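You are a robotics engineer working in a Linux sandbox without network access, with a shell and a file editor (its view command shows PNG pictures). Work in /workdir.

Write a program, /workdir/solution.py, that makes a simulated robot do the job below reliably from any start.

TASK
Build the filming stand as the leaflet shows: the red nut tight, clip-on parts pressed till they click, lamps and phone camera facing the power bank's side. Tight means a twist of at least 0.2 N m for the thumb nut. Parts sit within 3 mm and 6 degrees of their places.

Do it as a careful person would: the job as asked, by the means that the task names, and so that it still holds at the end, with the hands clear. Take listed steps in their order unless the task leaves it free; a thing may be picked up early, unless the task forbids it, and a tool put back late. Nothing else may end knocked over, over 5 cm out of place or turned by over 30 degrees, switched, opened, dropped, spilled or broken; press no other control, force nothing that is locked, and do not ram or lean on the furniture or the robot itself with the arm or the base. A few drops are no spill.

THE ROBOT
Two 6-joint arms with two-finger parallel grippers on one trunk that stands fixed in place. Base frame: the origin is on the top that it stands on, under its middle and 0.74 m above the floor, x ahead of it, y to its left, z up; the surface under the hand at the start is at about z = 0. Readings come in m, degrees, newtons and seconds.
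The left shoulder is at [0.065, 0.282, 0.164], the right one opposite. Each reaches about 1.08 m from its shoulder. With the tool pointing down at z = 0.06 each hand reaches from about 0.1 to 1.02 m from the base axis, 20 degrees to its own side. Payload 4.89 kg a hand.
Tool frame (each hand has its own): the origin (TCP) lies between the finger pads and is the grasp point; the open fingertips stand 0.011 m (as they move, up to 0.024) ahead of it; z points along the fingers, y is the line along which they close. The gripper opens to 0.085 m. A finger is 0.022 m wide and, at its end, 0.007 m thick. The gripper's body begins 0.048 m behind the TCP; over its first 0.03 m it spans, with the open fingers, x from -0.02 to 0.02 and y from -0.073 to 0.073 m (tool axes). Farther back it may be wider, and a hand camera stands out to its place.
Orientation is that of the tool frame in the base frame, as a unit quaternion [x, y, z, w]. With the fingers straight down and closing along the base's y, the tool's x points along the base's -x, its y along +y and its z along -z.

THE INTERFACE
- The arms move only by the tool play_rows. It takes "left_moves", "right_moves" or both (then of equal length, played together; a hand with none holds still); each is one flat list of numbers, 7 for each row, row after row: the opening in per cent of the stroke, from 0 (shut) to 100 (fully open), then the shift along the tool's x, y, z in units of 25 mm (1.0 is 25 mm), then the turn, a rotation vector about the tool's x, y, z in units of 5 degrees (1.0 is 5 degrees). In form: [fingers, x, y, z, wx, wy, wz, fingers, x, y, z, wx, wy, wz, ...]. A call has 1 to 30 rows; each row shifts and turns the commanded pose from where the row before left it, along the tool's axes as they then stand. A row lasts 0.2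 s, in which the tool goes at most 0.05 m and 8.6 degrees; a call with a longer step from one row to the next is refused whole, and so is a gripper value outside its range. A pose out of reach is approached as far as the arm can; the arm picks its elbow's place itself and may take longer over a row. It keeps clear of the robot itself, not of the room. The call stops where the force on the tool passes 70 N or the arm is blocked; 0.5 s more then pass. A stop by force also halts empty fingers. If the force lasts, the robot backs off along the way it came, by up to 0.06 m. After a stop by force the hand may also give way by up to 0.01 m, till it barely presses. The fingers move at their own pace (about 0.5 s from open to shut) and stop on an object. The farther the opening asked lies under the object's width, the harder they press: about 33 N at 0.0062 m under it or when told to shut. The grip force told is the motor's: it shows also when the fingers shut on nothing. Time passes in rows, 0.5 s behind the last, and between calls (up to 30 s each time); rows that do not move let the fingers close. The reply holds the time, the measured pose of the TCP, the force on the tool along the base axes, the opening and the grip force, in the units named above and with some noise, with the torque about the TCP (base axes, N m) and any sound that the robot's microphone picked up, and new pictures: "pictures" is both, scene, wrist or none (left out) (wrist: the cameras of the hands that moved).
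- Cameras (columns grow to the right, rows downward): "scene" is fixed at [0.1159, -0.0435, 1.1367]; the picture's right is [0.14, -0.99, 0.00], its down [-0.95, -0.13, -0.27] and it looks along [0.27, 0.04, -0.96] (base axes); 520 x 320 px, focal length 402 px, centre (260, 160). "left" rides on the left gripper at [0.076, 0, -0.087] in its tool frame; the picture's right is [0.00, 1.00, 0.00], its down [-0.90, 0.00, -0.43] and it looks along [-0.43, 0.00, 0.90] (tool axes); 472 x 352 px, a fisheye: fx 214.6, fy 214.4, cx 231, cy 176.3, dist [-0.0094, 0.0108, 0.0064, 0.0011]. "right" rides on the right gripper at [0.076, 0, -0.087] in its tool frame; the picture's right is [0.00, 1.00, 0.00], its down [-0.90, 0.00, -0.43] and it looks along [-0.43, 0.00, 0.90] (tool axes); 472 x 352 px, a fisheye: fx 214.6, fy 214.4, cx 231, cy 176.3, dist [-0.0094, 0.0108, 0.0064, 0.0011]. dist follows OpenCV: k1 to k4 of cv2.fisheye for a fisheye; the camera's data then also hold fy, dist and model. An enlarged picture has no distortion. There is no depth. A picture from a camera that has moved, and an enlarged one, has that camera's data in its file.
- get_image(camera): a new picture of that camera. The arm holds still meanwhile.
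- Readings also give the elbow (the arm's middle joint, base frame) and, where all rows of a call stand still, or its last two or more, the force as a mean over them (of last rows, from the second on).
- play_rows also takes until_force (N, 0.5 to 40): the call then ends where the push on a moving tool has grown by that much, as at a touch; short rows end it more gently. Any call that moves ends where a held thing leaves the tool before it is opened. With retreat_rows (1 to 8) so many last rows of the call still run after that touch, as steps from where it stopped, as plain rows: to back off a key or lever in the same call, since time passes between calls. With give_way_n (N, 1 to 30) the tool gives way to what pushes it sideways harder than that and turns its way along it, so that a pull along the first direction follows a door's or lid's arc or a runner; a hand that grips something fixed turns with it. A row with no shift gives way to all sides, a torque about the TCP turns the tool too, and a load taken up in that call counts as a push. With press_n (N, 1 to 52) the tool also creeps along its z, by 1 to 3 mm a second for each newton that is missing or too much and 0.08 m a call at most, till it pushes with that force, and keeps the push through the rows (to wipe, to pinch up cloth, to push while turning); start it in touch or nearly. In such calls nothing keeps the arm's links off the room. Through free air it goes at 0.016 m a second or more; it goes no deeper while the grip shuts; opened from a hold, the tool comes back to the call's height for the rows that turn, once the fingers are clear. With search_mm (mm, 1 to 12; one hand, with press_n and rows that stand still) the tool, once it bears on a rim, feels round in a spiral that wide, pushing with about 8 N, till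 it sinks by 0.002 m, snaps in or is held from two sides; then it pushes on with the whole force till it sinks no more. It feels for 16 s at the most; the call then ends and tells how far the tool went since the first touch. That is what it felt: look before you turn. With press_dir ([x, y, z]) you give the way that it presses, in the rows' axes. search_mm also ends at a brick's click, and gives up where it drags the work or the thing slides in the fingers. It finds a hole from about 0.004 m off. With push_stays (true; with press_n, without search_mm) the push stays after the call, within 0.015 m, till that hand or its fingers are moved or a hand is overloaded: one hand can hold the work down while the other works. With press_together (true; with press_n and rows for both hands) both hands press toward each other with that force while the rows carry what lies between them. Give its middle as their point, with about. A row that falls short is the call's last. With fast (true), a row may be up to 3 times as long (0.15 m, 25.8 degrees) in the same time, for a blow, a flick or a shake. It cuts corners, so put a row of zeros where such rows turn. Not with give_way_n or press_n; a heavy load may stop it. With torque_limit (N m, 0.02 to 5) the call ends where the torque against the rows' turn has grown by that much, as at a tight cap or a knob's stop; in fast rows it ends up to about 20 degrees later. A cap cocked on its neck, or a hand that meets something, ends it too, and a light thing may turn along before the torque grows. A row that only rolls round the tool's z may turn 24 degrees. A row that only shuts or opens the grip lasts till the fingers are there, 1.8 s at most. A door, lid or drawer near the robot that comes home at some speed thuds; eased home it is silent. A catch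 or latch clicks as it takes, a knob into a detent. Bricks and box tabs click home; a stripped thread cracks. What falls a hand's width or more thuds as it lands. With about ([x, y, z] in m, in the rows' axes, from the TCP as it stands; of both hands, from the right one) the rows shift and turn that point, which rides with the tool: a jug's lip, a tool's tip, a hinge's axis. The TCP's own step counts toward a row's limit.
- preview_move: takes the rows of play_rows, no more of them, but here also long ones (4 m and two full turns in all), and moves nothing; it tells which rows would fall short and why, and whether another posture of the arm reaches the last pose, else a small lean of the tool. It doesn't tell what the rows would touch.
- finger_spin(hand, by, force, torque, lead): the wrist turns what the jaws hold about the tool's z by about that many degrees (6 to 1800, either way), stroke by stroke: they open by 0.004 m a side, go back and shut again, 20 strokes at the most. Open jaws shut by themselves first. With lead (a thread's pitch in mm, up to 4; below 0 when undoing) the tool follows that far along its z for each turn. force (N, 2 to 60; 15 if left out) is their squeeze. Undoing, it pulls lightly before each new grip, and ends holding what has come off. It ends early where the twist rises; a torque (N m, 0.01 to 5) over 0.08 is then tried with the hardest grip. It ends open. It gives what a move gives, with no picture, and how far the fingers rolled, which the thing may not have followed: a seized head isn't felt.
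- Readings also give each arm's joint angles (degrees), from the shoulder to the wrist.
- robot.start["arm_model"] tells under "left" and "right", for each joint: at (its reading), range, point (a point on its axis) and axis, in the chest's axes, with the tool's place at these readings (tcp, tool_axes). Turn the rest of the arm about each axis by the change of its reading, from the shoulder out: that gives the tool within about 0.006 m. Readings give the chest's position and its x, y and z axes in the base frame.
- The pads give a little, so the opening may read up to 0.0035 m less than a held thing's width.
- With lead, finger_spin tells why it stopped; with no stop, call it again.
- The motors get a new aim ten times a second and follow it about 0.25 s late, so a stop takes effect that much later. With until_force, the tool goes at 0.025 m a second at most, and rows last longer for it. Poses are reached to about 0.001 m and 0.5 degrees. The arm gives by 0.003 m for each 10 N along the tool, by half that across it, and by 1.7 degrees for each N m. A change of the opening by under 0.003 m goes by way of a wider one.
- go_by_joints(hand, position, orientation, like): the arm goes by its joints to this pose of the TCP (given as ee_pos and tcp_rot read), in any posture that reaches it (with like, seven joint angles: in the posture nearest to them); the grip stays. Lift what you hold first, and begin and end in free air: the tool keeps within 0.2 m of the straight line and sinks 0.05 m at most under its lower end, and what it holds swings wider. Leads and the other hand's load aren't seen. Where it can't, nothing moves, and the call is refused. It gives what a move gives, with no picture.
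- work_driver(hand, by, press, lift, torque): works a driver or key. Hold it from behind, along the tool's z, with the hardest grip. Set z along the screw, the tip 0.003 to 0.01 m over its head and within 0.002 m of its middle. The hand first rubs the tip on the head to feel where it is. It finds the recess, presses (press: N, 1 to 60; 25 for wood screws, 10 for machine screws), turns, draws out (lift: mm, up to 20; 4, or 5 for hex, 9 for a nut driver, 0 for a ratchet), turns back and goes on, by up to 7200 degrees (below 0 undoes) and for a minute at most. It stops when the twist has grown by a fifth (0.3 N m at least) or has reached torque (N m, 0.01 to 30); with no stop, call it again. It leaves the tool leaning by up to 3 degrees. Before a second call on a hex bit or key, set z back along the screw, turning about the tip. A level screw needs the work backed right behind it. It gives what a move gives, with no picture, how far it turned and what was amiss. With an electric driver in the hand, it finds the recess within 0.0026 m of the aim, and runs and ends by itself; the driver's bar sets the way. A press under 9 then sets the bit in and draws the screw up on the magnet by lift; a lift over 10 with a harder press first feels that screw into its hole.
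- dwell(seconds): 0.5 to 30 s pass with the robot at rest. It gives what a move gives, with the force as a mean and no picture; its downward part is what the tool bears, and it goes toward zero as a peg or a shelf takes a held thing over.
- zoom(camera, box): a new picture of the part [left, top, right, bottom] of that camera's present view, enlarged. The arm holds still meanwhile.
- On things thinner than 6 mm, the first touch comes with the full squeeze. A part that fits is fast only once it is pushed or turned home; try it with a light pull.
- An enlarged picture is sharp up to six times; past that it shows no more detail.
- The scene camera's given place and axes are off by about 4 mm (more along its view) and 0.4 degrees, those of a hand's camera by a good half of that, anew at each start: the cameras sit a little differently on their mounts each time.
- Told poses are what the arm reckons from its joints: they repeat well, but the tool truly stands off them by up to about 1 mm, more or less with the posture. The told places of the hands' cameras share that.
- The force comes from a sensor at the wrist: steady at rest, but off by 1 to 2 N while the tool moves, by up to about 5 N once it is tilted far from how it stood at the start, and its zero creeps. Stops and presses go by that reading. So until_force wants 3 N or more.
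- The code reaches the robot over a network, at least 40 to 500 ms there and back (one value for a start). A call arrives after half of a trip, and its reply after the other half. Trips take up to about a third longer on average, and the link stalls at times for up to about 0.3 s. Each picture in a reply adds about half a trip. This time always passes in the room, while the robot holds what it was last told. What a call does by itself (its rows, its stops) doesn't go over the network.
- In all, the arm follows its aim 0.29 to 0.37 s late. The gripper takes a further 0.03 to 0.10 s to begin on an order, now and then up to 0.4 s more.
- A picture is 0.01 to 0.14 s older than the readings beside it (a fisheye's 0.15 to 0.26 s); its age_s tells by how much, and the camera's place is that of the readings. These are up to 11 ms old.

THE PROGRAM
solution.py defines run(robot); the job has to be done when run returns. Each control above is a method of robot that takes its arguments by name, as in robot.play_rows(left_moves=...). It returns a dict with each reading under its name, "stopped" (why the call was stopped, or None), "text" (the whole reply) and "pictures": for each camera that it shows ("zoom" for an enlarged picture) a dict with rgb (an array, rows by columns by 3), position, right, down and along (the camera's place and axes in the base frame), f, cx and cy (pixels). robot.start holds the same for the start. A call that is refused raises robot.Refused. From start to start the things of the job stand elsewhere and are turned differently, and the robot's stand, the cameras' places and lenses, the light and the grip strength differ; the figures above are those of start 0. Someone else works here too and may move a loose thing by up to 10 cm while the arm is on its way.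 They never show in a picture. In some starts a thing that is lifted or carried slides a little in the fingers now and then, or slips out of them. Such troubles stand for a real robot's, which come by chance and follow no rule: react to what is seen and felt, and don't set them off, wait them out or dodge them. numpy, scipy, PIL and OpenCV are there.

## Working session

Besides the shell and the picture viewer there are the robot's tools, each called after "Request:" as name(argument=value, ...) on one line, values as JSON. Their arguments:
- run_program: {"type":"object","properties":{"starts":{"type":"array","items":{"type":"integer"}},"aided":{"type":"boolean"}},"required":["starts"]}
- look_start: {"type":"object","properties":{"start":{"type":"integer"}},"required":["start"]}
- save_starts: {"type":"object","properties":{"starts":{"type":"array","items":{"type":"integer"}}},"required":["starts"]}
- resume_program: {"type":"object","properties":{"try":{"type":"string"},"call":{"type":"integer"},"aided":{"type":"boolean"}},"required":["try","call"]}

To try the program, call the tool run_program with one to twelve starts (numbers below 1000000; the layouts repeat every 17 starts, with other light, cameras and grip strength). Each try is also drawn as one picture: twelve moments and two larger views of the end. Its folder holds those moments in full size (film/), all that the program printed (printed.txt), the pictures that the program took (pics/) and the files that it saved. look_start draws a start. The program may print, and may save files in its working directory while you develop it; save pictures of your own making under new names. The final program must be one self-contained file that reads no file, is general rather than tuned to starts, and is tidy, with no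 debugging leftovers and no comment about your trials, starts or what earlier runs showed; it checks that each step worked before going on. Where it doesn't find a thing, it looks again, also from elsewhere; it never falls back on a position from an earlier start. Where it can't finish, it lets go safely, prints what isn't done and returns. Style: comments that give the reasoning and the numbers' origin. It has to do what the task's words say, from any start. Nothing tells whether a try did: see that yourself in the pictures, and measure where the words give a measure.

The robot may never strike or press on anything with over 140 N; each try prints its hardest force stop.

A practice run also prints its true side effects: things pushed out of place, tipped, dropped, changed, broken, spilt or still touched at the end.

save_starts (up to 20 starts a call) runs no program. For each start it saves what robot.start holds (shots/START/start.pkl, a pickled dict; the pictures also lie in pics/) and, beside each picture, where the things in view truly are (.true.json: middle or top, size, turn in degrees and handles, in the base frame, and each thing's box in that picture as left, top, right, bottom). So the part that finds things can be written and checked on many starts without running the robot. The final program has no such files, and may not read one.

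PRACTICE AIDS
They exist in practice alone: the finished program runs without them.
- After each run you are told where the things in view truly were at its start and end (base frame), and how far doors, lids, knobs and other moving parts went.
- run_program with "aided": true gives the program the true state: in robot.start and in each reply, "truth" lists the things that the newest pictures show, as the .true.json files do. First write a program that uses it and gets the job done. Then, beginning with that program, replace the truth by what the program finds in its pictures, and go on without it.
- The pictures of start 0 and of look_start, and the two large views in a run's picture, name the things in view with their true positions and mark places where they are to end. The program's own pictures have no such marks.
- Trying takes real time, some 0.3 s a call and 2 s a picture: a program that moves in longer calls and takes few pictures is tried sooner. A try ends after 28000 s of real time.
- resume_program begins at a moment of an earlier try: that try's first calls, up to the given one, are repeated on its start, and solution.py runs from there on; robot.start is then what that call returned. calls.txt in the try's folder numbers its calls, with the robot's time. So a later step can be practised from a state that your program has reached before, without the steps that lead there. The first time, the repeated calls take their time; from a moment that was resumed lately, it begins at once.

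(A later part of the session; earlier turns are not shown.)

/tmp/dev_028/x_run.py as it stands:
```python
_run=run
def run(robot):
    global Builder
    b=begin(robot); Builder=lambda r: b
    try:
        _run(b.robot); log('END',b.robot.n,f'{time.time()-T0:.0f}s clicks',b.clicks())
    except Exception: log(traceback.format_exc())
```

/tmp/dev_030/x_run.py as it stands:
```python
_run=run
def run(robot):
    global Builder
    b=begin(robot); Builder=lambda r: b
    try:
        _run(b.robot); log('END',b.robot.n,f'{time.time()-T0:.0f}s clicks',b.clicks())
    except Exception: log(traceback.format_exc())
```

```bash
cd /workdir; ls; ls dev; wc -l dev/p[0-9]*.py dev/q[0-9]*.py; cat dev/build.sh
```

```text
__pycache__
dev
log.txt
pics
rec.pkl
runs
shots
solution.py
start0
brief.sh
build.sh
data.py
dbg.py
det.py
det1.py
det2.py
drops.py
ed.py
explib.py
fake.py
flow.py
grid.py
held.py
layouts.pkl
lg.sh
lib.py
lv.py
measure.py
mkdata.py
mv.py
old_find.py
old_view.py
oldlib.py
p1_geom.py
p2_shape.py
p3_view.py
p4_kin.py
p5_parts.py
p6_arm.py
p7_eyes.py
p8_find.py
p9_scout.py
previews.pkl
q1_plan.py
q2_build.py
recover.py
rect.py
sets
slides.py
spy.py
state.py
truth.py
x_basic.py
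x_col.py
x_drop.py
x_hands.py
x_mech.py
x_pads.py
x_pop.py
x_run.py
x_survey.py
x_truthspot.py
x_twist.py
z_run.py
   104 dev/p1_geom.py
   174 dev/p2_shape.py
   310 dev/p3_view.py
    77 dev/p4_kin.py
   142 dev/p5_parts.py
   426 dev/p6_arm.py
    75 dev/p7_eyes.py
   237 dev/p8_find.py
   234 dev/p9_scout.py
   245 dev/q1_plan.py
   538 dev/q2_build.py
  2562 total
#!/bin/bash
# build.sh [extra.py]: lib.py = parts; solution.py = parts + extra
cd /workdir; cat dev/p[0-9]_*.py dev/q[0-9]_*.py > dev/lib.py; cat dev/lib.py "$@" > solution.py
```

```bash
cd /workdir; cat dev/x_run.py; cat dev/spy.py | head -c 7000
```

```text
_run=run
def verdict(b):
    seen={}
    for cam in ('scene','left','right'):
        for t in things_of(b.robot.get_image(camera=cam).get('truth') or []): seen[t['name'],tuple(t['centre'])]=t
    ts=list(seen.values()); foot=[t for t in ts if t['name']=='cast foot']
    if not foot: return
    F=flat(*foot[0]['centre'][:2],0,foot[0]['yaw']*DEG); bad=[]
    for name in STEPS:
        P=np.zeros(3); n=name
        while n!='foot': P=P+STEPS[n].place; n=STEPS[n].host
        th=b.things[name]; c=apply(F,P+th.shape.centre); cand=[t for t in ts if TRUE.get(t['name'])==th.kind]
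        if not cand: bad.append(name+' unseen'); continue
        t=min(cand,key=lambda t:np.linalg.norm(c-t['centre'])); d=np.linalg.norm(c-t['centre'])/MM
        sym=360/TURNS.get(th.kind,1); a=0 if th.shape.round.all() else (t['yaw']-foot[0]['yaw']+sym/2)%sym-sym/2
        if d>3.5 or abs(a)>3 or t.get('tilt',0)>2: bad.append(f"{name} {d:.1f}mm yaw {a:.0f} tilt {t.get('tilt')}")
    builtins.print('VERDICT',bad or 'ok'); log('VERDICT',bad or 'ok')
def run(robot):
    global Builder
    b=begin(robot); Builder=lambda r: b
    try:
        _run(b.robot); log('END',b.robot.n,f'{time.time()-T0:.0f}s clicks',b.clicks()); verdict(b)
    except Exception: log(traceback.format_exc())
# ---------------- development only ----------------
import pickle, time, traceback
LOG=open('log.txt','w'); REC=open('rec.pkl','wb'); T0=time.time(); VERBOSE=[False]; LIMIT=[3600,2600]
def log(*a):
    LOG.write(' '.join(map(str,a))+'\n'); LOG.flush()
def rec(**k): pickle.dump(k,REC); REC.flush()
def r1(v,k=1): return np.round(np.asarray(v,float),k).tolist()
def things_of(t): return sum([v if isinstance(v,list) else v['things'] for v in t.values()],[]) if isinstance(t,dict) else t
class Spy:
    def __init__(s,robot):
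        s.r=robot; s.start=robot.start; s.Refused=robot.Refused; s.n=0; s.last_truth=[]; s.note(robot.start); s.keys=set(robot.start)
        rec(kind='start',start={k:v for k,v in robot.start.items()})
    def note(s,reply):
        if reply.get('truth'): s.last_truth=things_of(reply['truth'])
    def __getattr__(s,name):
        f=getattr(s.r,name)
        def call(**k):
            if time.time()-T0>LIMIT[0] or s.n>LIMIT[1]: raise TimeoutError(f'{time.time()-T0:.0f}s {s.n} calls')
            r=f(**k); s.n+=1; s.note(r)
            o={a:(r1(b,2) if isinstance(b,(list,tuple,np.ndarray,float)) else b) for a,b in k.items() if not a.endswith('moves')}
            new={k for k in set(r)-s.keys if not any(w in k for w in ('times','row','fall short','joints allow','mean','heard','taken'))}; s.keys|=new
            if new: log('   new keys',{a:str(r[a])[:80] for a in new if a!='truth'})
            heard=[str(r['heard'])] if r.get('heard') else []
            if name=='preview_move':
                h='left' if 'left_moves' in k else 'right'; short=r.get(h+' hand would fall short'); rec(kind='preview',n=s.n,hand=h,rows=k[h+'_moves'],short=short,arms={q:dict(T=a.aim,q=a.q,w=a.opening) for q,a in BUILDER[0].room.arms.items()})
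                if short: log(f'   #{s.n} preview {h[0]}',str(short).split('(')[-1][:70])
            if name in('play_rows','dwell'):
                h='left' if 'left_moves' in k else 'right'
                rec(kind='move',n=s.n,hand=h,opts=o,t=r['t'],pos=r[h+'_ee_pos'],rot=r[h+'_tcp_rot'],F=r.get(h+'_mean force',r[h+'_wrist_force']),M=r[h+'_torque'],w=r[h+'_opening'],stopped=r['stopped'],heard=r.get('heard'),rows=k.get(h+'_moves'))
                if r['stopped'] or heard or 'search_mm' in k or VERBOSE[0]:
                    log(f"   #{s.n} t{r['t']:.0f} {h[0]} {o or ''} p{r1(np.array(r[h+'_ee_pos'])/MM)} F{r1(r.get(h+'_mean force',r[h+'_wrist_force']))} M{r1(r[h+'_torque'],2)} w{r[h+'_opening']/MM:.1f}",(r['stopped'] or '').replace('the force on the tool changed by as much as was asked','touch').replace(f' ({h} hand)','').split('; the commanded')[0],[x[:200] for x in heard] or '')
                if 'search_mm' in k: log('      ',[l[:300] for l in r['text'].split('\n') if not l.startswith(('left','right','truth','chest','t:'))][:6])
            elif heard: log(f'   #{s.n} {name} heard',heard)
            return r
        return call
def diff(A,B,axes=None):
    """B relative to A: shift mm, turn deg, in the axes"""
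    R=(A if axes is None else axes)[:3,:3]
    return f"{r1(R.T@(B[:3,3]-A[:3,3])/MM)} {r1(R.T@A[:3,:3]@turn_of(inv(A)@B)/DEG)}"
def scene_state(room): return dict(T={n:t.T for n,t in room.things.items()},missing={n:t.missing for n,t in room.things.items()},host={n:t.host and t.host.name for n,t in room.things.items()})
_take=Eyes.take
def take(self,camera,window):
    v=_take(self,camera,window); v.n=self.robot.n
    rec(kind='view',n=v.n,T=v.T,f=v.f,centre=v.centre,camera=camera,truth=self.robot.last_truth,arms={h:{q:w for q,w in a.reply.items() if q.startswith(h)} for h,a in self.room.arms.items()})
    return v
Eyes.take=take
_fit=Scout.fit; _count=itertools.count()
_lih=Scout.look_in_hand; _look=Scout.look
def look(self,*a): self.last_views=_look(self,*a); return self.last_views
Scout.look=look
def look_in_hand(self,arm):
    global Fit
    before=arm.load.T; self.last_views=None; F=Fit; fits=[]
    def Fit(*a,**k): fits.append(F(*a,**k)); return fits[-1]
    try: ok=_lih(self,arm)
    finally: Fit=F
    if self.last_views:
        k=next(_count); thing=arm.load; f=next((f for f in fits if f.T is thing.T),None) or max(fits,key=lambda f:f.score+f.support)
        log(f"  look{k} {thing.name} held: {ok} {diff(before,thing.T,arm.T)} score {f.score:.2f} sup {f.support:.2f} seen {f.seen:.2f} fit {fits.index(f)}/{len(fits)}")
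        rec(kind='fit',k=k,views=[v.n for v in self.last_views],mounts=dict(self.eyes.mounts),name=thing.name,whole=False,before=before,after=thing.T,spans={},axes=arm.T,**scene_state(self.room))
    return ok
Scout.look_in_hand=look_in_hand
def fit(self,thing,views,start=None,**spans):
    before=thing.T; fit=_fit(self,thing,views,start,**spans); k=next(_count); axes=None; searched=3
    log(f"  look{k} {thing.name}{' held' if axes is not None else '+' if thing.shape is not self.room.things[thing.name].shape else ''}: {diff(before,fit.T,axes)} score {fit.score:.2f} sup {fit.support:.2f} seen {fit.seen:.2f} f{views[-1].f:.0f}")
    rec(kind='fit',k=k,views=[v.n for v in views],mounts=dict(self.eyes.mounts),name=thing.name,whole=thing is not self.room.things[thing.name],before=before,after=fit.T,spans=spans,axes=axes,searched=searched,**scene_state(self.room))
    return fit
Scout.fit=fit
TRUE={'cast foot':'foot','power bank':'power bank','cross bar':'bar','purple phone':'phone','blue filter':'blue filter','orange filter':'orange filter','square column':'column','thumb nut':'nut','phone cradle':'cradle','video lamp':'lamp','microphone':'microphone','foam windshield':'windshield','leaflet':'leaflet','slotted block':'block','bar rest':'bar rest'}
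def brief(ts,kind): return [(t['centre'],t['yaw'],'tilt',t.get('tilt'),t['foot_top_z']) for t in ts if TRUE.get(t['name'])==kind]
_spot=Scout.spot
def spot(self,thing,views,area,fallen=False):
    state=scene_state(self.room); merit=[]
    global locate; _locate=locate
    def l2(*a,**k): r=_locate(*a,**k); merit.append(r[:2]); return r
    locate=l2
    try: ok=_spot(self,thing,views,area,fallen)
    finally: locate=_locate
    rec(kind='spot',views=[v.n for v in views],mounts=dict(self.eyes.mounts),name=thing.name,area=area,fallen=fallen,ok=ok,after=thing.T,**state)
    msg=f"  spot {thing.name} {r1(merit,2)} {len(views)}v {ok} {r1(thing.centre,3) if ok else ''} yaw {yaw_of(thing.T)/DEG if ok else 0:.0f} lean {lean_of(thing.T)/DEG if ok else 0:.0f}"
    truth=self.room.robot.r.start.get('truth')
    if len(views)>10 and truth and 'true_poses' in globals():
        tr=true_poses(things_of(truth)); W=[tr[n] for n in tr if n==thing.name or (thing.kind=='lamp' and 'lamp' in n)]
        if W:
            if thing.kind=='lamp' and not ok:
                W=[max(W,key=lambda W:min([1]+[np.linalg.norm(W[:3,3]-t.T[:3,3]) for t in self.room.things.values() if t.kind=='lamp' and not t.missing]))]
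            W=min(W,key=lambda W:np.linalg.norm(W[:3,3]-thing.T[:3,3])) if ok else W[0]
            sym=360/{'bar rest':2}.get(thing.kind,TURNS.get(thing.kind,1))
            d
```

```bash
cd /workdir; cat dev/q2_build.py
```

```text
# ----------------------------------------------------------------------------
# Building the stand
# ----------------------------------------------------------------------------

ABOVE = 0.025    # a part is brought this far over its seat's rim for the last look
PITCH = 0.00125  # the stud's thread is M8; six turns take the nut down by 7.6 mm
TIGHT = 0.25     # N m: a quarter more than asked, and about what the pads can hold
TIGHT_ENOUGH = 0.22  # what is asked, and the sensor's noise
DRAG = 0.8 * DEG  # tightening the nut drags the bar round by so much within its play
OVERSHOOT = 0.012  # a part that has sunk so far past its seat has missed it
TRIES = 12
# The sockets' 1 mm chamfers catch a part within 1.4 mm; these shifts (mm) cover all up to 4 mm.
PECKS = [(0, 1.2), (0, -1.2), (1.8, 0), (-1.8, 0), (1.5, 2.2), (-1.5, -2.2), (1.5, -2.2), (-1.5, 2.2),
         (3.4, 0.6), (-3.4, -0.6), (0, 3.4), (0, -3.4)]


class Builder:
    def __init__(self, robot):
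        self.robot, self.room = robot, Room(robot)
        self.scout, self.things = Scout(self.room), self.room.things
        self.faults = []  # what could not be done as asked
        self.twist = 0.0  # the most that the nut has taken

    def seat(self, thing):
        """Where a part belongs; its host need not be in place yet."""
        step = STEPS[thing.name]
        host = self.things[step.host]
        ahead = flat(0, 0, 0, DRAG * (thing.name == "bar"))
        return (host.T if host.host or host.name == "foot" else self.seat(host)) @ ahead @ pose(step.place)

    def perch(self, thing):
        """How far over its seat a part is if it is engaged with that, or else None."""
        seat = self.seat(thing)
        off = thing.centre - apply(seat, thing.shape.centre)
        lined_up = np.hypot(*off[:2]) < 0.006 and min(apart(S, thing.T)[1] for S in likenesses(thing, seat)) < 17 * DEG
        return off[2] if lined_up and -0.005 < off[2] < STEPS[thing.name].depth - 1.2 * MM else None

    def clicks(self, since=-1):
        """How many catches are shut, by what was heard: each snaps shut and pops
        open. Or the most that were shut at once since so many sounds had been heard."""
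        return np.cumsum([0] + [(sound == "snap") - (sound == "pop") for sound in self.room.sounds])[since:].max()

    def catches(self):
        """How many should be shut."""
        return sum(step.clips for name, step in STEPS.items() if self.things[name].host)

    # ---- Taking a part, changing the grip on it and putting it down

    def to_seat(self, thing):
        lift = STEPS[thing.name].depth + ABOVE
        return lambda arm, G, width: berths(self.room, arm, thing, self.seat(thing), G, width, lift)

    def direct(self, thing, source, most=np.inf):
        """Plans from a pose to the part's seat, with grips that cost no more than
        the most. The wrist can only spin a nut that it holds upright."""
        choices = [grip for grip in grips(thing.kind) if grip.cost <= (0 if thing.kind == "nut" else most)]
        return plans(self.room, thing, source, choices, self.to_seat(thing))

    def spots(self, thing, rest=np.eye(4)):
        bar = self.things["bar"]
        return free_spots(self.room, thing, apply(self.seat(bar), bar.skin), rest)

    def handovers(self, arm, thing, G, width, any_grip):
        """Ways to pass a part on to a grip with which the other hand can mount it, or else to any."""
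        def serves(grip):
            return any_grip or self.to_seat(thing)(self.room.other(arm), grip.G, grip.width)

        return relays(self.room, arm, thing, G, width, serves)

    def ways(self, thing, direct):
        """Plans to pick a part up: to take it straight to its seat, to stand it
        on the open table first, or to pass it on to the other hand."""
        def to_table(arm, G, width):
            return next(filter(None, (berths(self.room, arm, thing, spot, G, width, LIFT) for spot in spots)), [])

        def to_hand(arm, G, width, any_grip):
            found = itertools.islice(self.handovers(arm, thing, G, width, any_grip), 1)
            return [(0, T, arm.linkage.joints(T @ G)) for _, T, _ in found]

        yield from itertools.islice(self.direct(thing, thing.T, 5), 8 * direct)
        choices, spots = grips(thing.kind) + pinches(thing), [] if thing.kind in THIN else self.spots(thing)[:72:3]
        yield from itertools.islice(plans(self.room, thing, thing.T, choices, to_table), 12)
        yield from itertools.islice(self.direct(thing, thing.T), 12 * direct)
        for any_grip in (False, True):
            yield from itertools.islice(plans(self.room, thing, thing.T, choices, functools.partial(to_hand, any_grip=any_grip)), 6)

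    def take(self, thing, direct=True):
        """Pick a part up, and return the arm that holds it."""
        tried = []
        for arm, grip, A, B in self.ways(thing, direct):
            # Where there was no way, there is none close by either.
            if any(one is arm and (np.array(apart(T, A @ grip.G)) < (0.004, 5 * DEG)).all() for one, T in tried):
                continue
            tried.append((arm, A @ grip.G))
            arm.set_fingers(opened(grip.width))
            self.room.make_way(arm, [backed(S @ grip.G, d) for S in (A, B) for d in (0, STAND_OFF)], 2 * ARM_GAP)
            try:
                self.room.travel(arm, backed(A @ grip.G, STAND_OFF), then=[A @ grip.G])
            except NoWay:
                continue
            thing.T = A
            if not self.scout.confirm(arm, thing):
                self.scout.give_up(thing)
                raise Trouble(f"the {thing.name} is no longer where it was")
            if access(self.room, arm, thing, thing.T, grip.G, grip.width, LIFT) < 0:
                raise Trouble(f"the {thing.name} stands otherwise than was planned for")
            self.grasp(arm, thing, grip)
            if self.perch(thing) is None:  # A part that is fast on the stand would lift that out of the foot.
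                arm.go([raised(arm.aim, LIFT)], step=0.005)
            return arm
        self.shove(thing)
        raise Trouble(f"the {thing.name} had to be pushed to where a hand can get at it")

    def shove(self, thing):
        for arm, start, shift in itertools.islice(shoves(self.room, thing), 8):
            arm.set_fingers(0)
            try:
                self.room.travel(arm, backed(start, STAND_OFF), then=[start, moved(start, shift)])
            except NoWay:
                continue
            if not arm.follow([start], until_force=5) or apart(arm.T, start)[0] < 0.002:
                arm.follow([moved(arm.aim, shift)], step=0.005, until_force=10)
            thing.T, thing.missing = moved(thing.T, arm.T[:3, 3] - start[:3, 3]), True
            arm.go([backed(arm.T, 0.04)], step=0.01)
            return
        raise Hopeless(f"no hand can get at the {thing.name}")

    def grasp(self, arm, thing, grip):
        """Go from the stand-off to the part and grip it."""
        at = thing.T @ grip.G
        arm.home_in(backed(at, 0.04), (0, 0, 0), 0.6 * MM)
        if arm.follow([arm.aim @ inv(arm.T) @ at], until_force=5) and apart(arm.T, at)[0] > 1.5 * MM:
            arm.go([backed(arm.T, STAND_OFF)])
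            thing.missing = True
            raise Trouble(f"the fingers met something on the way to the {thing.name}")
        arm.set_fingers(0)
        arm.come_to_rest()
        width = arm.opening
        if abs(width - grip.width) > min(0.002, grip.width / 2):
            self.let_go(arm, grip.width)
            thing.missing = True
            raise Trouble(f"the fingers closed to {width / MM:.0f} mm at the {thing.name}")
        # The pads have centred the part and squared it up.
        off = apply(inv(arm.T), at[:3, 3]) * (1, 0, 1)
        arm.load, arm.hold, arm.width, arm.tries = thing, pose(off) @ inv(grip.G), width, 2 * grip.firm

    @staticmethod
    def let_go(arm, width, back=STAND_OFF):
        arm.load = None
        arm.set_fingers(opened(width))
        arm.go([backed(arm.aim, back)], step=0.015)

    def reachable(self, arm, goal, lift):
        """The poses like the goal to which the hand can bring its load, the easiest first."""
        found = berths(self.room, arm, arm.load, goal, inv(arm.hold), arm.width, lift)
        found.sort(key=lambda berth: berth[0] + np.abs(berth[2] - arm.q).max())
        return (S for _, S, _ in found if roomy(self.room, arm, S @ inv(arm.hold), arm.width))

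    def put_down(self, arm, rest=np.eye(4)):
        """Set the held part on the open table as in the rest pose, if possible where
        a plain grip leads on to its seat. False if there is no way."""
        thing, spots = arm.load, self.spots(arm.load, rest)[:72:3]
        goals = [(spot, S) for spot in spots for S in itertools.islice(self.reachable(arm, spot, LIFT), 1)]
        handy = (goal for goal in goals if any(True for _ in self.direct(thing, goal[0], 1)))
        for spot, S in itertools.islice(itertools.chain(handy, goals), 6):
            try:
                self.room.travel(arm, raised(S @ inv(arm.hold), LIFT), then=[S @ inv(arm.hold)])
            except NoWay:
                continue
            self.scout.look_in_hand(arm)
            arm.go([raised(S @ inv(arm.hold), 0.008)], step=0.01, until_force=5)
            arm.push(0.02, 3.5)
            self.let_go(arm, arm.width)
            thing.T = moved(spot, (thing.centre - apply(spot, thing.shape.centre)) * (1, 1, 0))
            return True
        return False

    def lay_down(self, arm):
        """Set the held part down on whichever face comes lowest with the fingers pointing down."""
        rest = laid_level(arm.load, tool_down((0, 0, -1)) @ arm.hold)
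        return self.put_down(arm, moved(rest, -apply(rest, arm.load.shape.centre) * (1, 1, 0)))

    def hand_over(self, arm):
        """Pass the held part on to the other hand; False if there is no way."""
        thing, other = arm.load, self.room.other(arm)
        ways = [itertools.islice(self.handovers(arm, thing, inv(arm.hold), arm.width, any_grip), 6) for any_grip in (False, True)]
        for grip, T, S in itertools.chain(*ways):
            other.set_fingers(opened(grip.width))
            try:
                self.room.travel(arm, T @ inv(arm.hold))
                self.room.travel(other, backed(S @ grip.G, WELL_BACK))
            except NoWay:
                continue
            if other.snag([backed(S @ grip.G, d) for d in (STAND_OFF, 0)]):
                continue
            self.scout.look_in_hand(arm)
            arm.hold = arm.hold @ inv(T) @ S
            thing.T = arm.T @ arm.hold
            other.go([backed(thing.T @ grip.G, STAND_OFF)], step=0.015)
            # The two arms' reckonings differ by up to 2 mm; the taker's own view settles that.
            free = freedoms(other.T, x=0.006, y=0.003, z=0.001)
            fit = Fit(thing.shape, thing.T, self.scout.look(other, thing, thing.centre), free, self.room.around(thing))
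            thing.T = fit.T if fit.support >= SHARP else thing.T
            try:
                self.grasp(other, thing, grip)
            except Trouble:
                other.go([backed(other.aim, WELL_BACK - STAND_OFF)], step=0.015)
                thing.missing = False
                arm.come_to_rest()
                raise
            self.let_go(arm, arm.width, WELL_BACK)
            other.come_to_rest()
            return True
        return False

    def unload(self, arm):
        """Let the held part down by feel just as it hangs: on the open table or, failing that, where the hand is."""
        thing, posture = arm.load, self.room.posture(arm)
        lowest = np.vstack([posture.hand, posture.cargo])[:, 2].min()
        for spot in self.spots(thing)[:72:6]:
            if self.scout.visit(arm, moved(arm.T, (*(spot[:3, 3] - thing.centre)[:2], 0.05 - lowest))):
                break
        arm.follow([raised(arm.aim, -0.4)], step=0.002, until_force=4)
        self.let_go(arm, arm.width)
        thing.missing = True
        return True

    def set_down(self, arm):
        return arm.load.kind not in THIN and self.put_down(arm) or self.lay_down(arm) or self.unload(arm)

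    def regrip(self, arm):
        """Give up a grip that is no good for mounting, for a better one if possible."""
        self.scout.look_in_hand(arm)
        if not (arm.load.kind not in THIN and self.put_down(arm) or self.hand_over(arm) or self.lay_down(arm)):
            self.unload(arm)

    # ---- Mounting a part

    def vantages(self, arm, over):
        """Poses beside the one over the seat from which the camera sees the seat past
        the held part, and from which the hand can slide across."""
        room, thing, things = self.room, arm.load, self.room.standing()
        host, _, depth, _ = STEPS[thing.name]
        seat = apply(self.seat(thing), [(0, 0, depth * k) for k in (0.5, 1)])
        across = unit(over[:3, 1] * (1, 1, 0))
        away = unit(np.cross(across, (0, 0, 1)))
        for back, side in ((25, 0), (0, 40), (0, -40), (45, 0), (25, 55), (25, -55), (0, 20), (0, -20), (0, 0)):
            T = moved(over, (back * away + side * across) * MM)
            in_view = [(thing.shape, T @ arm.hold), (gripper(round(arm.width / MM))[0], T)] + room.standing(self.things[host])
            eye = apply(T, self.scout.eyes.in_tool[arm.hand][:3, 3])
            if (abs(side) + back < 25 or not hidden(eye, seat, in_view, 0.002).any()) and all(
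                    room.gap(arm, room.posture(arm, between(T, over, s)), things) > 0.003 for s in (0, 0.5)):
                yield T

    def offer(self, arm, turn):
        """Bring the held part just over its seat, by a close look at both.
        Returns the tool's pose at which the part is home."""
        thing = arm.load
        host, depth = self.things[STEPS[thing.name].host], STEPS[thing.name].depth

        def home():
            return self.seat(thing) @ turn @ inv(arm.hold)

        looks = 0
        for T in itertools.islice(self.vantages(arm, raised(home(), depth + ABOVE)), 4):
            try:
                self.room.travel(arm, T, then=[raised(home(), depth), home()])
            except NoWay:
                continue
            looks += 1
            if self.scout.look_in_hand(arm) and self.scout.confirm(arm, host, apply(self.seat(thing), (0, 0, 0.7 * depth))):
                arm.go([raised(home(), depth + ABOVE)], step=0.01, settle=1)
                if not arm.follow([raised(home(), depth + 0.005)], step=0.002, until_force=4):
                    arm.home_in(raised(home(), depth + 0.005), arm.hold[:3, 3], 0.3 * MM)
                    return home()
                # It has touched the rim early, so it has slid down in the fingers.
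                arm.hold = inv(arm.T) @ raised(thing.T, home()[2, 3] + depth - arm.T[2, 3])
                arm.go([raised(arm.aim, ABOVE)], step=0.005)
                raise Trouble(f"the {thing.name} hangs lower than it seemed to")
        if not looks:
            raise NoWay(f"there is no clear way to the place of the {thing.name}")
        self.things["foot"].missing = True
        raise Trouble(f"the {thing.name} and its place can't be made out")

    def sink(self, arm, floor, due):
        """Let the hand down towards this height till so many catches are shut or it bears
        firmly, and ease off. Returns the height that was left, which is none after the click.

        A sideways push of a few newtons on the bar springs the column's catch, so the hand
        gives way to it between steps, by a little less than the arm's own 0.15 mm a newton."""
        arm.follow([arm.aim], settle=2)
        rest, touch, since = arm.force, 1.0, len(self.room.sounds)
        for _ in range(80):
            left, felt = arm.T[2, 3] - floor, arm.force - rest
            # Should the column's catch have sprung meanwhile, the count stays short; then a click near home is the part's.
            clicking = left < 0.004 and due < np.inf
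            clicked = self.clicks(since) >= due or clicking and "snap" in self.room.sounds[since:]
            if clicked or felt[2] > (16 if clicking else 7) or left < -OVERSHOOT:  # The catches take 3 to 8 N.
                break
            aside = moved(arm.aim, felt * (1, 1, 0) * 0.12 * MM * (np.hypot(*felt[:2]) > 1))
            if felt[2] > 2.5 or left < 0.003 or abs(left - touch) < 0.0015:
                arm.follow([raised(aside, -0.5 * MM)], settle=3)
            elif arm.follow([raised(aside, -min(0.007, left - 0.002))], step=0.5 * MM, settle=3, until_force=3.5):
                touch = arm.T[2, 3] - floor
                arm.follow([arm.aim], settle=2)
        arm.follow([raised(arm.aim, 0.25 * MM * max(felt[2] - 1, 0))])
        return 0.0 if clicked or self.clicks(since) >= due else left

    def insert(self, arm, floor):
        """Lower the part into its seat, where the tool is at this height, and press it till it clicks if it
        clips on. Where it lands on the rim it is lifted and tried a little to the side. Returns the height left."""
        thing, step, aim = arm.load, STEPS[arm.load.name], arm.aim
        due = max(self.clicks(), self.catches()) + 1 if step.clips else np.inf
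        # Home is nearer than half way to the lowest ledge, that of the power bank's pocket or the column's boss.
        # The nut sinks by 2.4 mm onto the stud's tip, and has to be turned from there. Thin parts drop in by themselves.
        near = {"nut": step.depth - 1.2 * MM, "power bank": 0.0035, "bar": 0.0035}.get(thing.name, step.depth / 3)
        near = min(step.depth - 0.003, 0.03) if thing.kind in THIN else near
        left = self.sink(arm, floor, due)
        if not -OVERSHOOT < left < near:  # It may have slid since the last look.
            hold = arm.hold
            self.scout.look_in_hand(arm)
            slid = (arm.T @ hold)[2, 3] - thing.T[2, 3]
            floor, left = floor + slid, left - slid
            if slid < -0.003:
                left = self.sink(arm, floor, due)
        pecks = list(PECKS)
        while left >= near and pecks:
            if thing.kind in THIN and self.in_slot(arm):
                return left
            arm.go([raised(arm.aim, floor + step.depth + 0.005 - arm.T[2, 3])], step=0.003)
            arm.follow([moved(raised(aim, arm.aim[2, 3] - aim[2, 3]), thing.T[:3, :2] @ pecks.pop(0) * MM)])
            left = self.sink(arm, floor, due)
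        if left >= near or left < -OVERSHOOT and thing.kind not in THIN:
            arm.go([raised(arm.aim, step.depth + ABOVE - min(left, 0))], step=0.005)
            raise Trouble(f"the {thing.name} stopped {left / MM:+.0f} mm from its seat")
        return left

    @staticmethod
    def in_slot(arm):
        """Whether a thin part that stopped early is home all the same, having slid down in the fingers. Lifted a
        little and wagged across by 1.5 mm each way, it then meets its slot's walls with about 2 N each."""
        aim, across, forces = raised(arm.aim, 0.002), arm.load.T[:3, 1], []
        for way in (0, 1, -1, 0):
            arm.follow([moved(aim, way * 0.0015 * across)], settle=3)
            forces.append(arm.force @ across)
        return forces[2] - forces[1] > 2.5

    def press(self, thing, due):
        """Push a mounted part home with the shut fingertips, on top of whatever sits on it."""
        room, found = self.room, []
        points = room.whole(thing).points
        top = (*thing.T[:2, 3], points[np.hypot(*(points - thing.T[:3, 3])[:, :2].T) < 0.008, 2].max())
        for arm, yaw, tilt in itertools.product(room.arms.values(), range(0, 360, 30), (0, 20, -20)):
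            at = tool_down(top, yaw * DEG, tilt * DEG) @ pose((-0.011 * np.sign(tilt), 0, -fingertip(0)))
            postures = [Posture(arm, raised(at, h), 0) for h in (0.004, 0.012, 0.05)]
            gaps = [room.gap(arm, posture, room.standing()) for posture in postures]
            if min(gaps) > 0.002:
                effort = np.abs(postures[0].q - arm.q).max() + abs(tilt) / 10 - min(gaps[1:]) / MM
                found.append((effort, arm, at))
        for _, arm, at in sorted(found, key=lambda way: way[0])[:12]:
            arm.set_fingers(0)
            if self.scout.visit(arm, raised(at, 0.05)):
                if not arm.follow([raised(at, 0.012)], step=0.005, until_force=5):
                    self.sink(arm, at[2, 3], due)
                arm.go([raised(arm.aim, 0.05)], step=0.01)
                return

    def secure(self, suspects):
        """If a catch has not been heard to shut, or has sprung, press these parts in turn."""
        for thing in suspects:
            if self.clicks() < self.catches() and thing.host and STEPS[thing.name].clips:
                self.press(thing, self.clicks() + 1)
        return self.clicks() >= self.catches()

    def screw_down(self, arm, home):
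        """Run the nut down in strokes of the wrist and tighten it. Returns the twist that it took."""
        arm.load, start, turns, twist = None, arm.T[:3, 3], 0.0, 0.0
        # Opened by more than 2.5 mm a side, the fingers' corners would catch the cradle's rail.
        opening = 0.032

        def leeway():
            return np.array(arm.reply[arm.hand + " joints allow a turn about the tool's z of"]) * DEG

        def grip_anew(back):
            """Returns the sensor's zero, as read with the fingers open."""
            # The commanded pose drifts by about 1 mm a stroke; the nut's place follows from the turns.
            arm.set_fingers(opening)
            arm.roll(back, 23 * DEG)
            place = (*start[:2], max(start[2] - turns * PITCH, home[2, 3]))
            arm.follow([moved(arm.aim, place - arm.T[:3, 3])], settle=2)
            zero = arm.twist
            arm.set_fingers(0)
            return zero

        def tighten():
            zero, most = grip_anew(min(leeway().max() - 150 * DEG, -DEG)), 0.0
            for k in range(30):
                arm.roll(2 * DEG, 2 * DEG)
                most = max(most, arm.twist - zero)
                if most > TIGHT or k > 8 and most < 0.05:  # the latter: the nut still runs free
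                    return most
            # A weak grip rides over the nut's ten corners; a brisk turn gives it less time to.
            return TIGHT if arm.roll(76 * DEG, 8 * DEG, torque_limit=TIGHT) and most > TIGHT / 2 else most

        while turns < 14 and twist < TIGHT_ENOUGH:
            before = arm.q[5]
            stopped = arm.roll(leeway().max() - 10 * DEG, 14 * DEG, PITCH, torque_limit=0.08)
            turns += max(abs(arm.q[5] - before) / (2 * np.pi), 0.2 * bool(stopped and turns > 6))
            twist = tighten() if stopped else 0.0
            if twist < TIGHT_ENOUGH:
                grip_anew(leeway().min() + 10 * DEG)
        # The twist turns the column by its play of 2 degrees and out of its catch in the foot.
        arm.roll(-2.5 * DEG, 2.5 * DEG)
        arm.push(0.006, 7)
        arm.set_fingers(opening)
        return twist

    def line_up(self, arm):
        """Bring the held part over its seat. Returns the tool's pose at which
        the part is home, or None if it can't be mounted with this grip."""
        thing, height = arm.load, self.perch(arm.load)
        off_axis = np.hypot(*arm.hold[:2, 3]) > MM or abs(arm.hold[2, 2]) < np.cos(5 * DEG)
        if not arm.tries or thing.kind == "nut" and off_axis and height is None:
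            return None
        arm.tries -= 1
        if height is not None:
            return raised(arm.T, -height)
        for S in itertools.islice(self.reachable(arm, self.seat(thing), STEPS[thing.name].depth + ABOVE), 3):
            try:
                return self.offer(arm, inv(self.seat(thing)) @ S)
            except NoWay:
                continue
        return None

    def install(self, arm, home):
        """Mount the part that is held over its seat, let go, and see that it stays there."""
        thing = arm.load
        left = self.insert(arm, home[2, 3])
        if thing.kind == "nut":
            self.room.make_way(arm, [home @ flat(0, 0, 0, a) for a in np.arange(0, 360, 30) * DEG])
            left, self.twist = 0.0, self.screw_down(arm, home)
        self.let_go(arm, arm.width)
        self.check(thing, arm if abs(left) < 0.002 else None)

    def check(self, thing, arm=None):
        """Press what hasn't clicked, and see that the part is in its place; by a glance first, if an arm stands over it."""
        thing.T, thing.host = self.seat(thing), self.things[STEPS[thing.name].host]
        self.secure([self.things["column"], thing])
        height = self.scout.height_over_seat(thing, arm)
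        if height is None:
            thing.host, thing.missing = None, True
            raise Trouble(f"the {thing.name} isn't seen in its place")
        if not self.is_home(thing, height):
            thing.host, thing.T = None, raised(thing.T, height)
            raise Trouble(f"the {thing.name} isn't fast, and stands {height / MM:.0f} mm over its seat")

    def is_home(self, thing, height):
        """Within the 3 mm that are allowed, less the 0.5 mm that a look may be off."""
        return height is not None and height < 0.0025 and (thing.kind != "nut" or self.twist > TIGHT_ENOUGH)

    def holder(self):
        return next((arm for arm in self.room.arms.values() if arm.load), None)

    def persist(self, thing, action):
        """Try an action on a part till it returns True, looking anew for what went missing."""
        for _ in range(TRIES):
            try:
                for other in (self.things["foot"], thing):
                    if other.missing:
                        self.scout.find(other)
                if action():
                    return
            except Hopeless:
                raise
            except Trouble as trouble:
                print(f"Trying again: {trouble}.")
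        raise Trouble(f"{TRIES} tries at the {thing.name} failed")

    def mount(self, thing):
        def action():
            if not self.holder():
                if self.is_home(thing, self.perch(thing)):
                    self.check(thing)
                    return True
                self.secure([self.things["column"]])
            arm = self.holder() or self.take(thing)
            home = self.line_up(arm)
            if home is None:
                self.regrip(arm)
            else:
                self.install(arm, home)
            return thing.host is not None

        self.persist(thing, action)

    def move_aside(self, thing):
        self.persist(thing, lambda: self.set_down(self.holder() or self.take(thing, direct=False)))

    def hemmed_in(self):
        """The loose parts that the stand, once it has grown, would leave no fair grip on."""
        loose = [self.things[name] for name in STEPS if not self.things[name].host]
        places, seats, found = [t.T for t in loose], [self.seat(t) for t in loose], []
        for thing, seat in zip(loose, seats):
            near = shape_gap(thing.shape, thing.T, self.things["bar"].points * (1, 1, 0), within=0.15) < 0.15
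            if near and self.things["bar"] in loose[:loose.index(thing)] and not any(True for _ in self.direct(thing, thing.T, 2)):
                found.append(thing)
            thing.T = seat
        for thing, place in zip(loose, places):
            thing.T = place
        return [thing for thing in found if thing.kind not in THIN]

    def build(self):
        self.scout.survey()
        for name in STEPS:
            if name == "bar":
                for thing in self.hemmed_in():
                    self.move_aside(thing)
            if not self.things[name].host:
                self.mount(self.things[name])
        if not self.secure([self.things[name] for name in STEPS]):
            self.faults.append("not every catch was heard to shut")

    def stand_clear(self, arm):
        """Set down whatever the hand still holds, and take it away."""
        if arm.load:
            self.set_down(arm)
        self.room.park(arm)


def run(robot):
    builder = Builder(robot)
    for task in (builder.build, *(functools.partial(builder.stand_clear, arm) for arm in builder.room.arms.values())):
        try:
            task()
        except (Trouble, robot.Refused) as trouble:
            builder.faults.append(str(trouble))
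    left = [f"the {name} isn't mounted" for name in STEPS if not builder.things[name].host]
    print("Not done: " + "; ".join(builder.faults + left) + "." if builder.faults or left else "The stand is built.")
```

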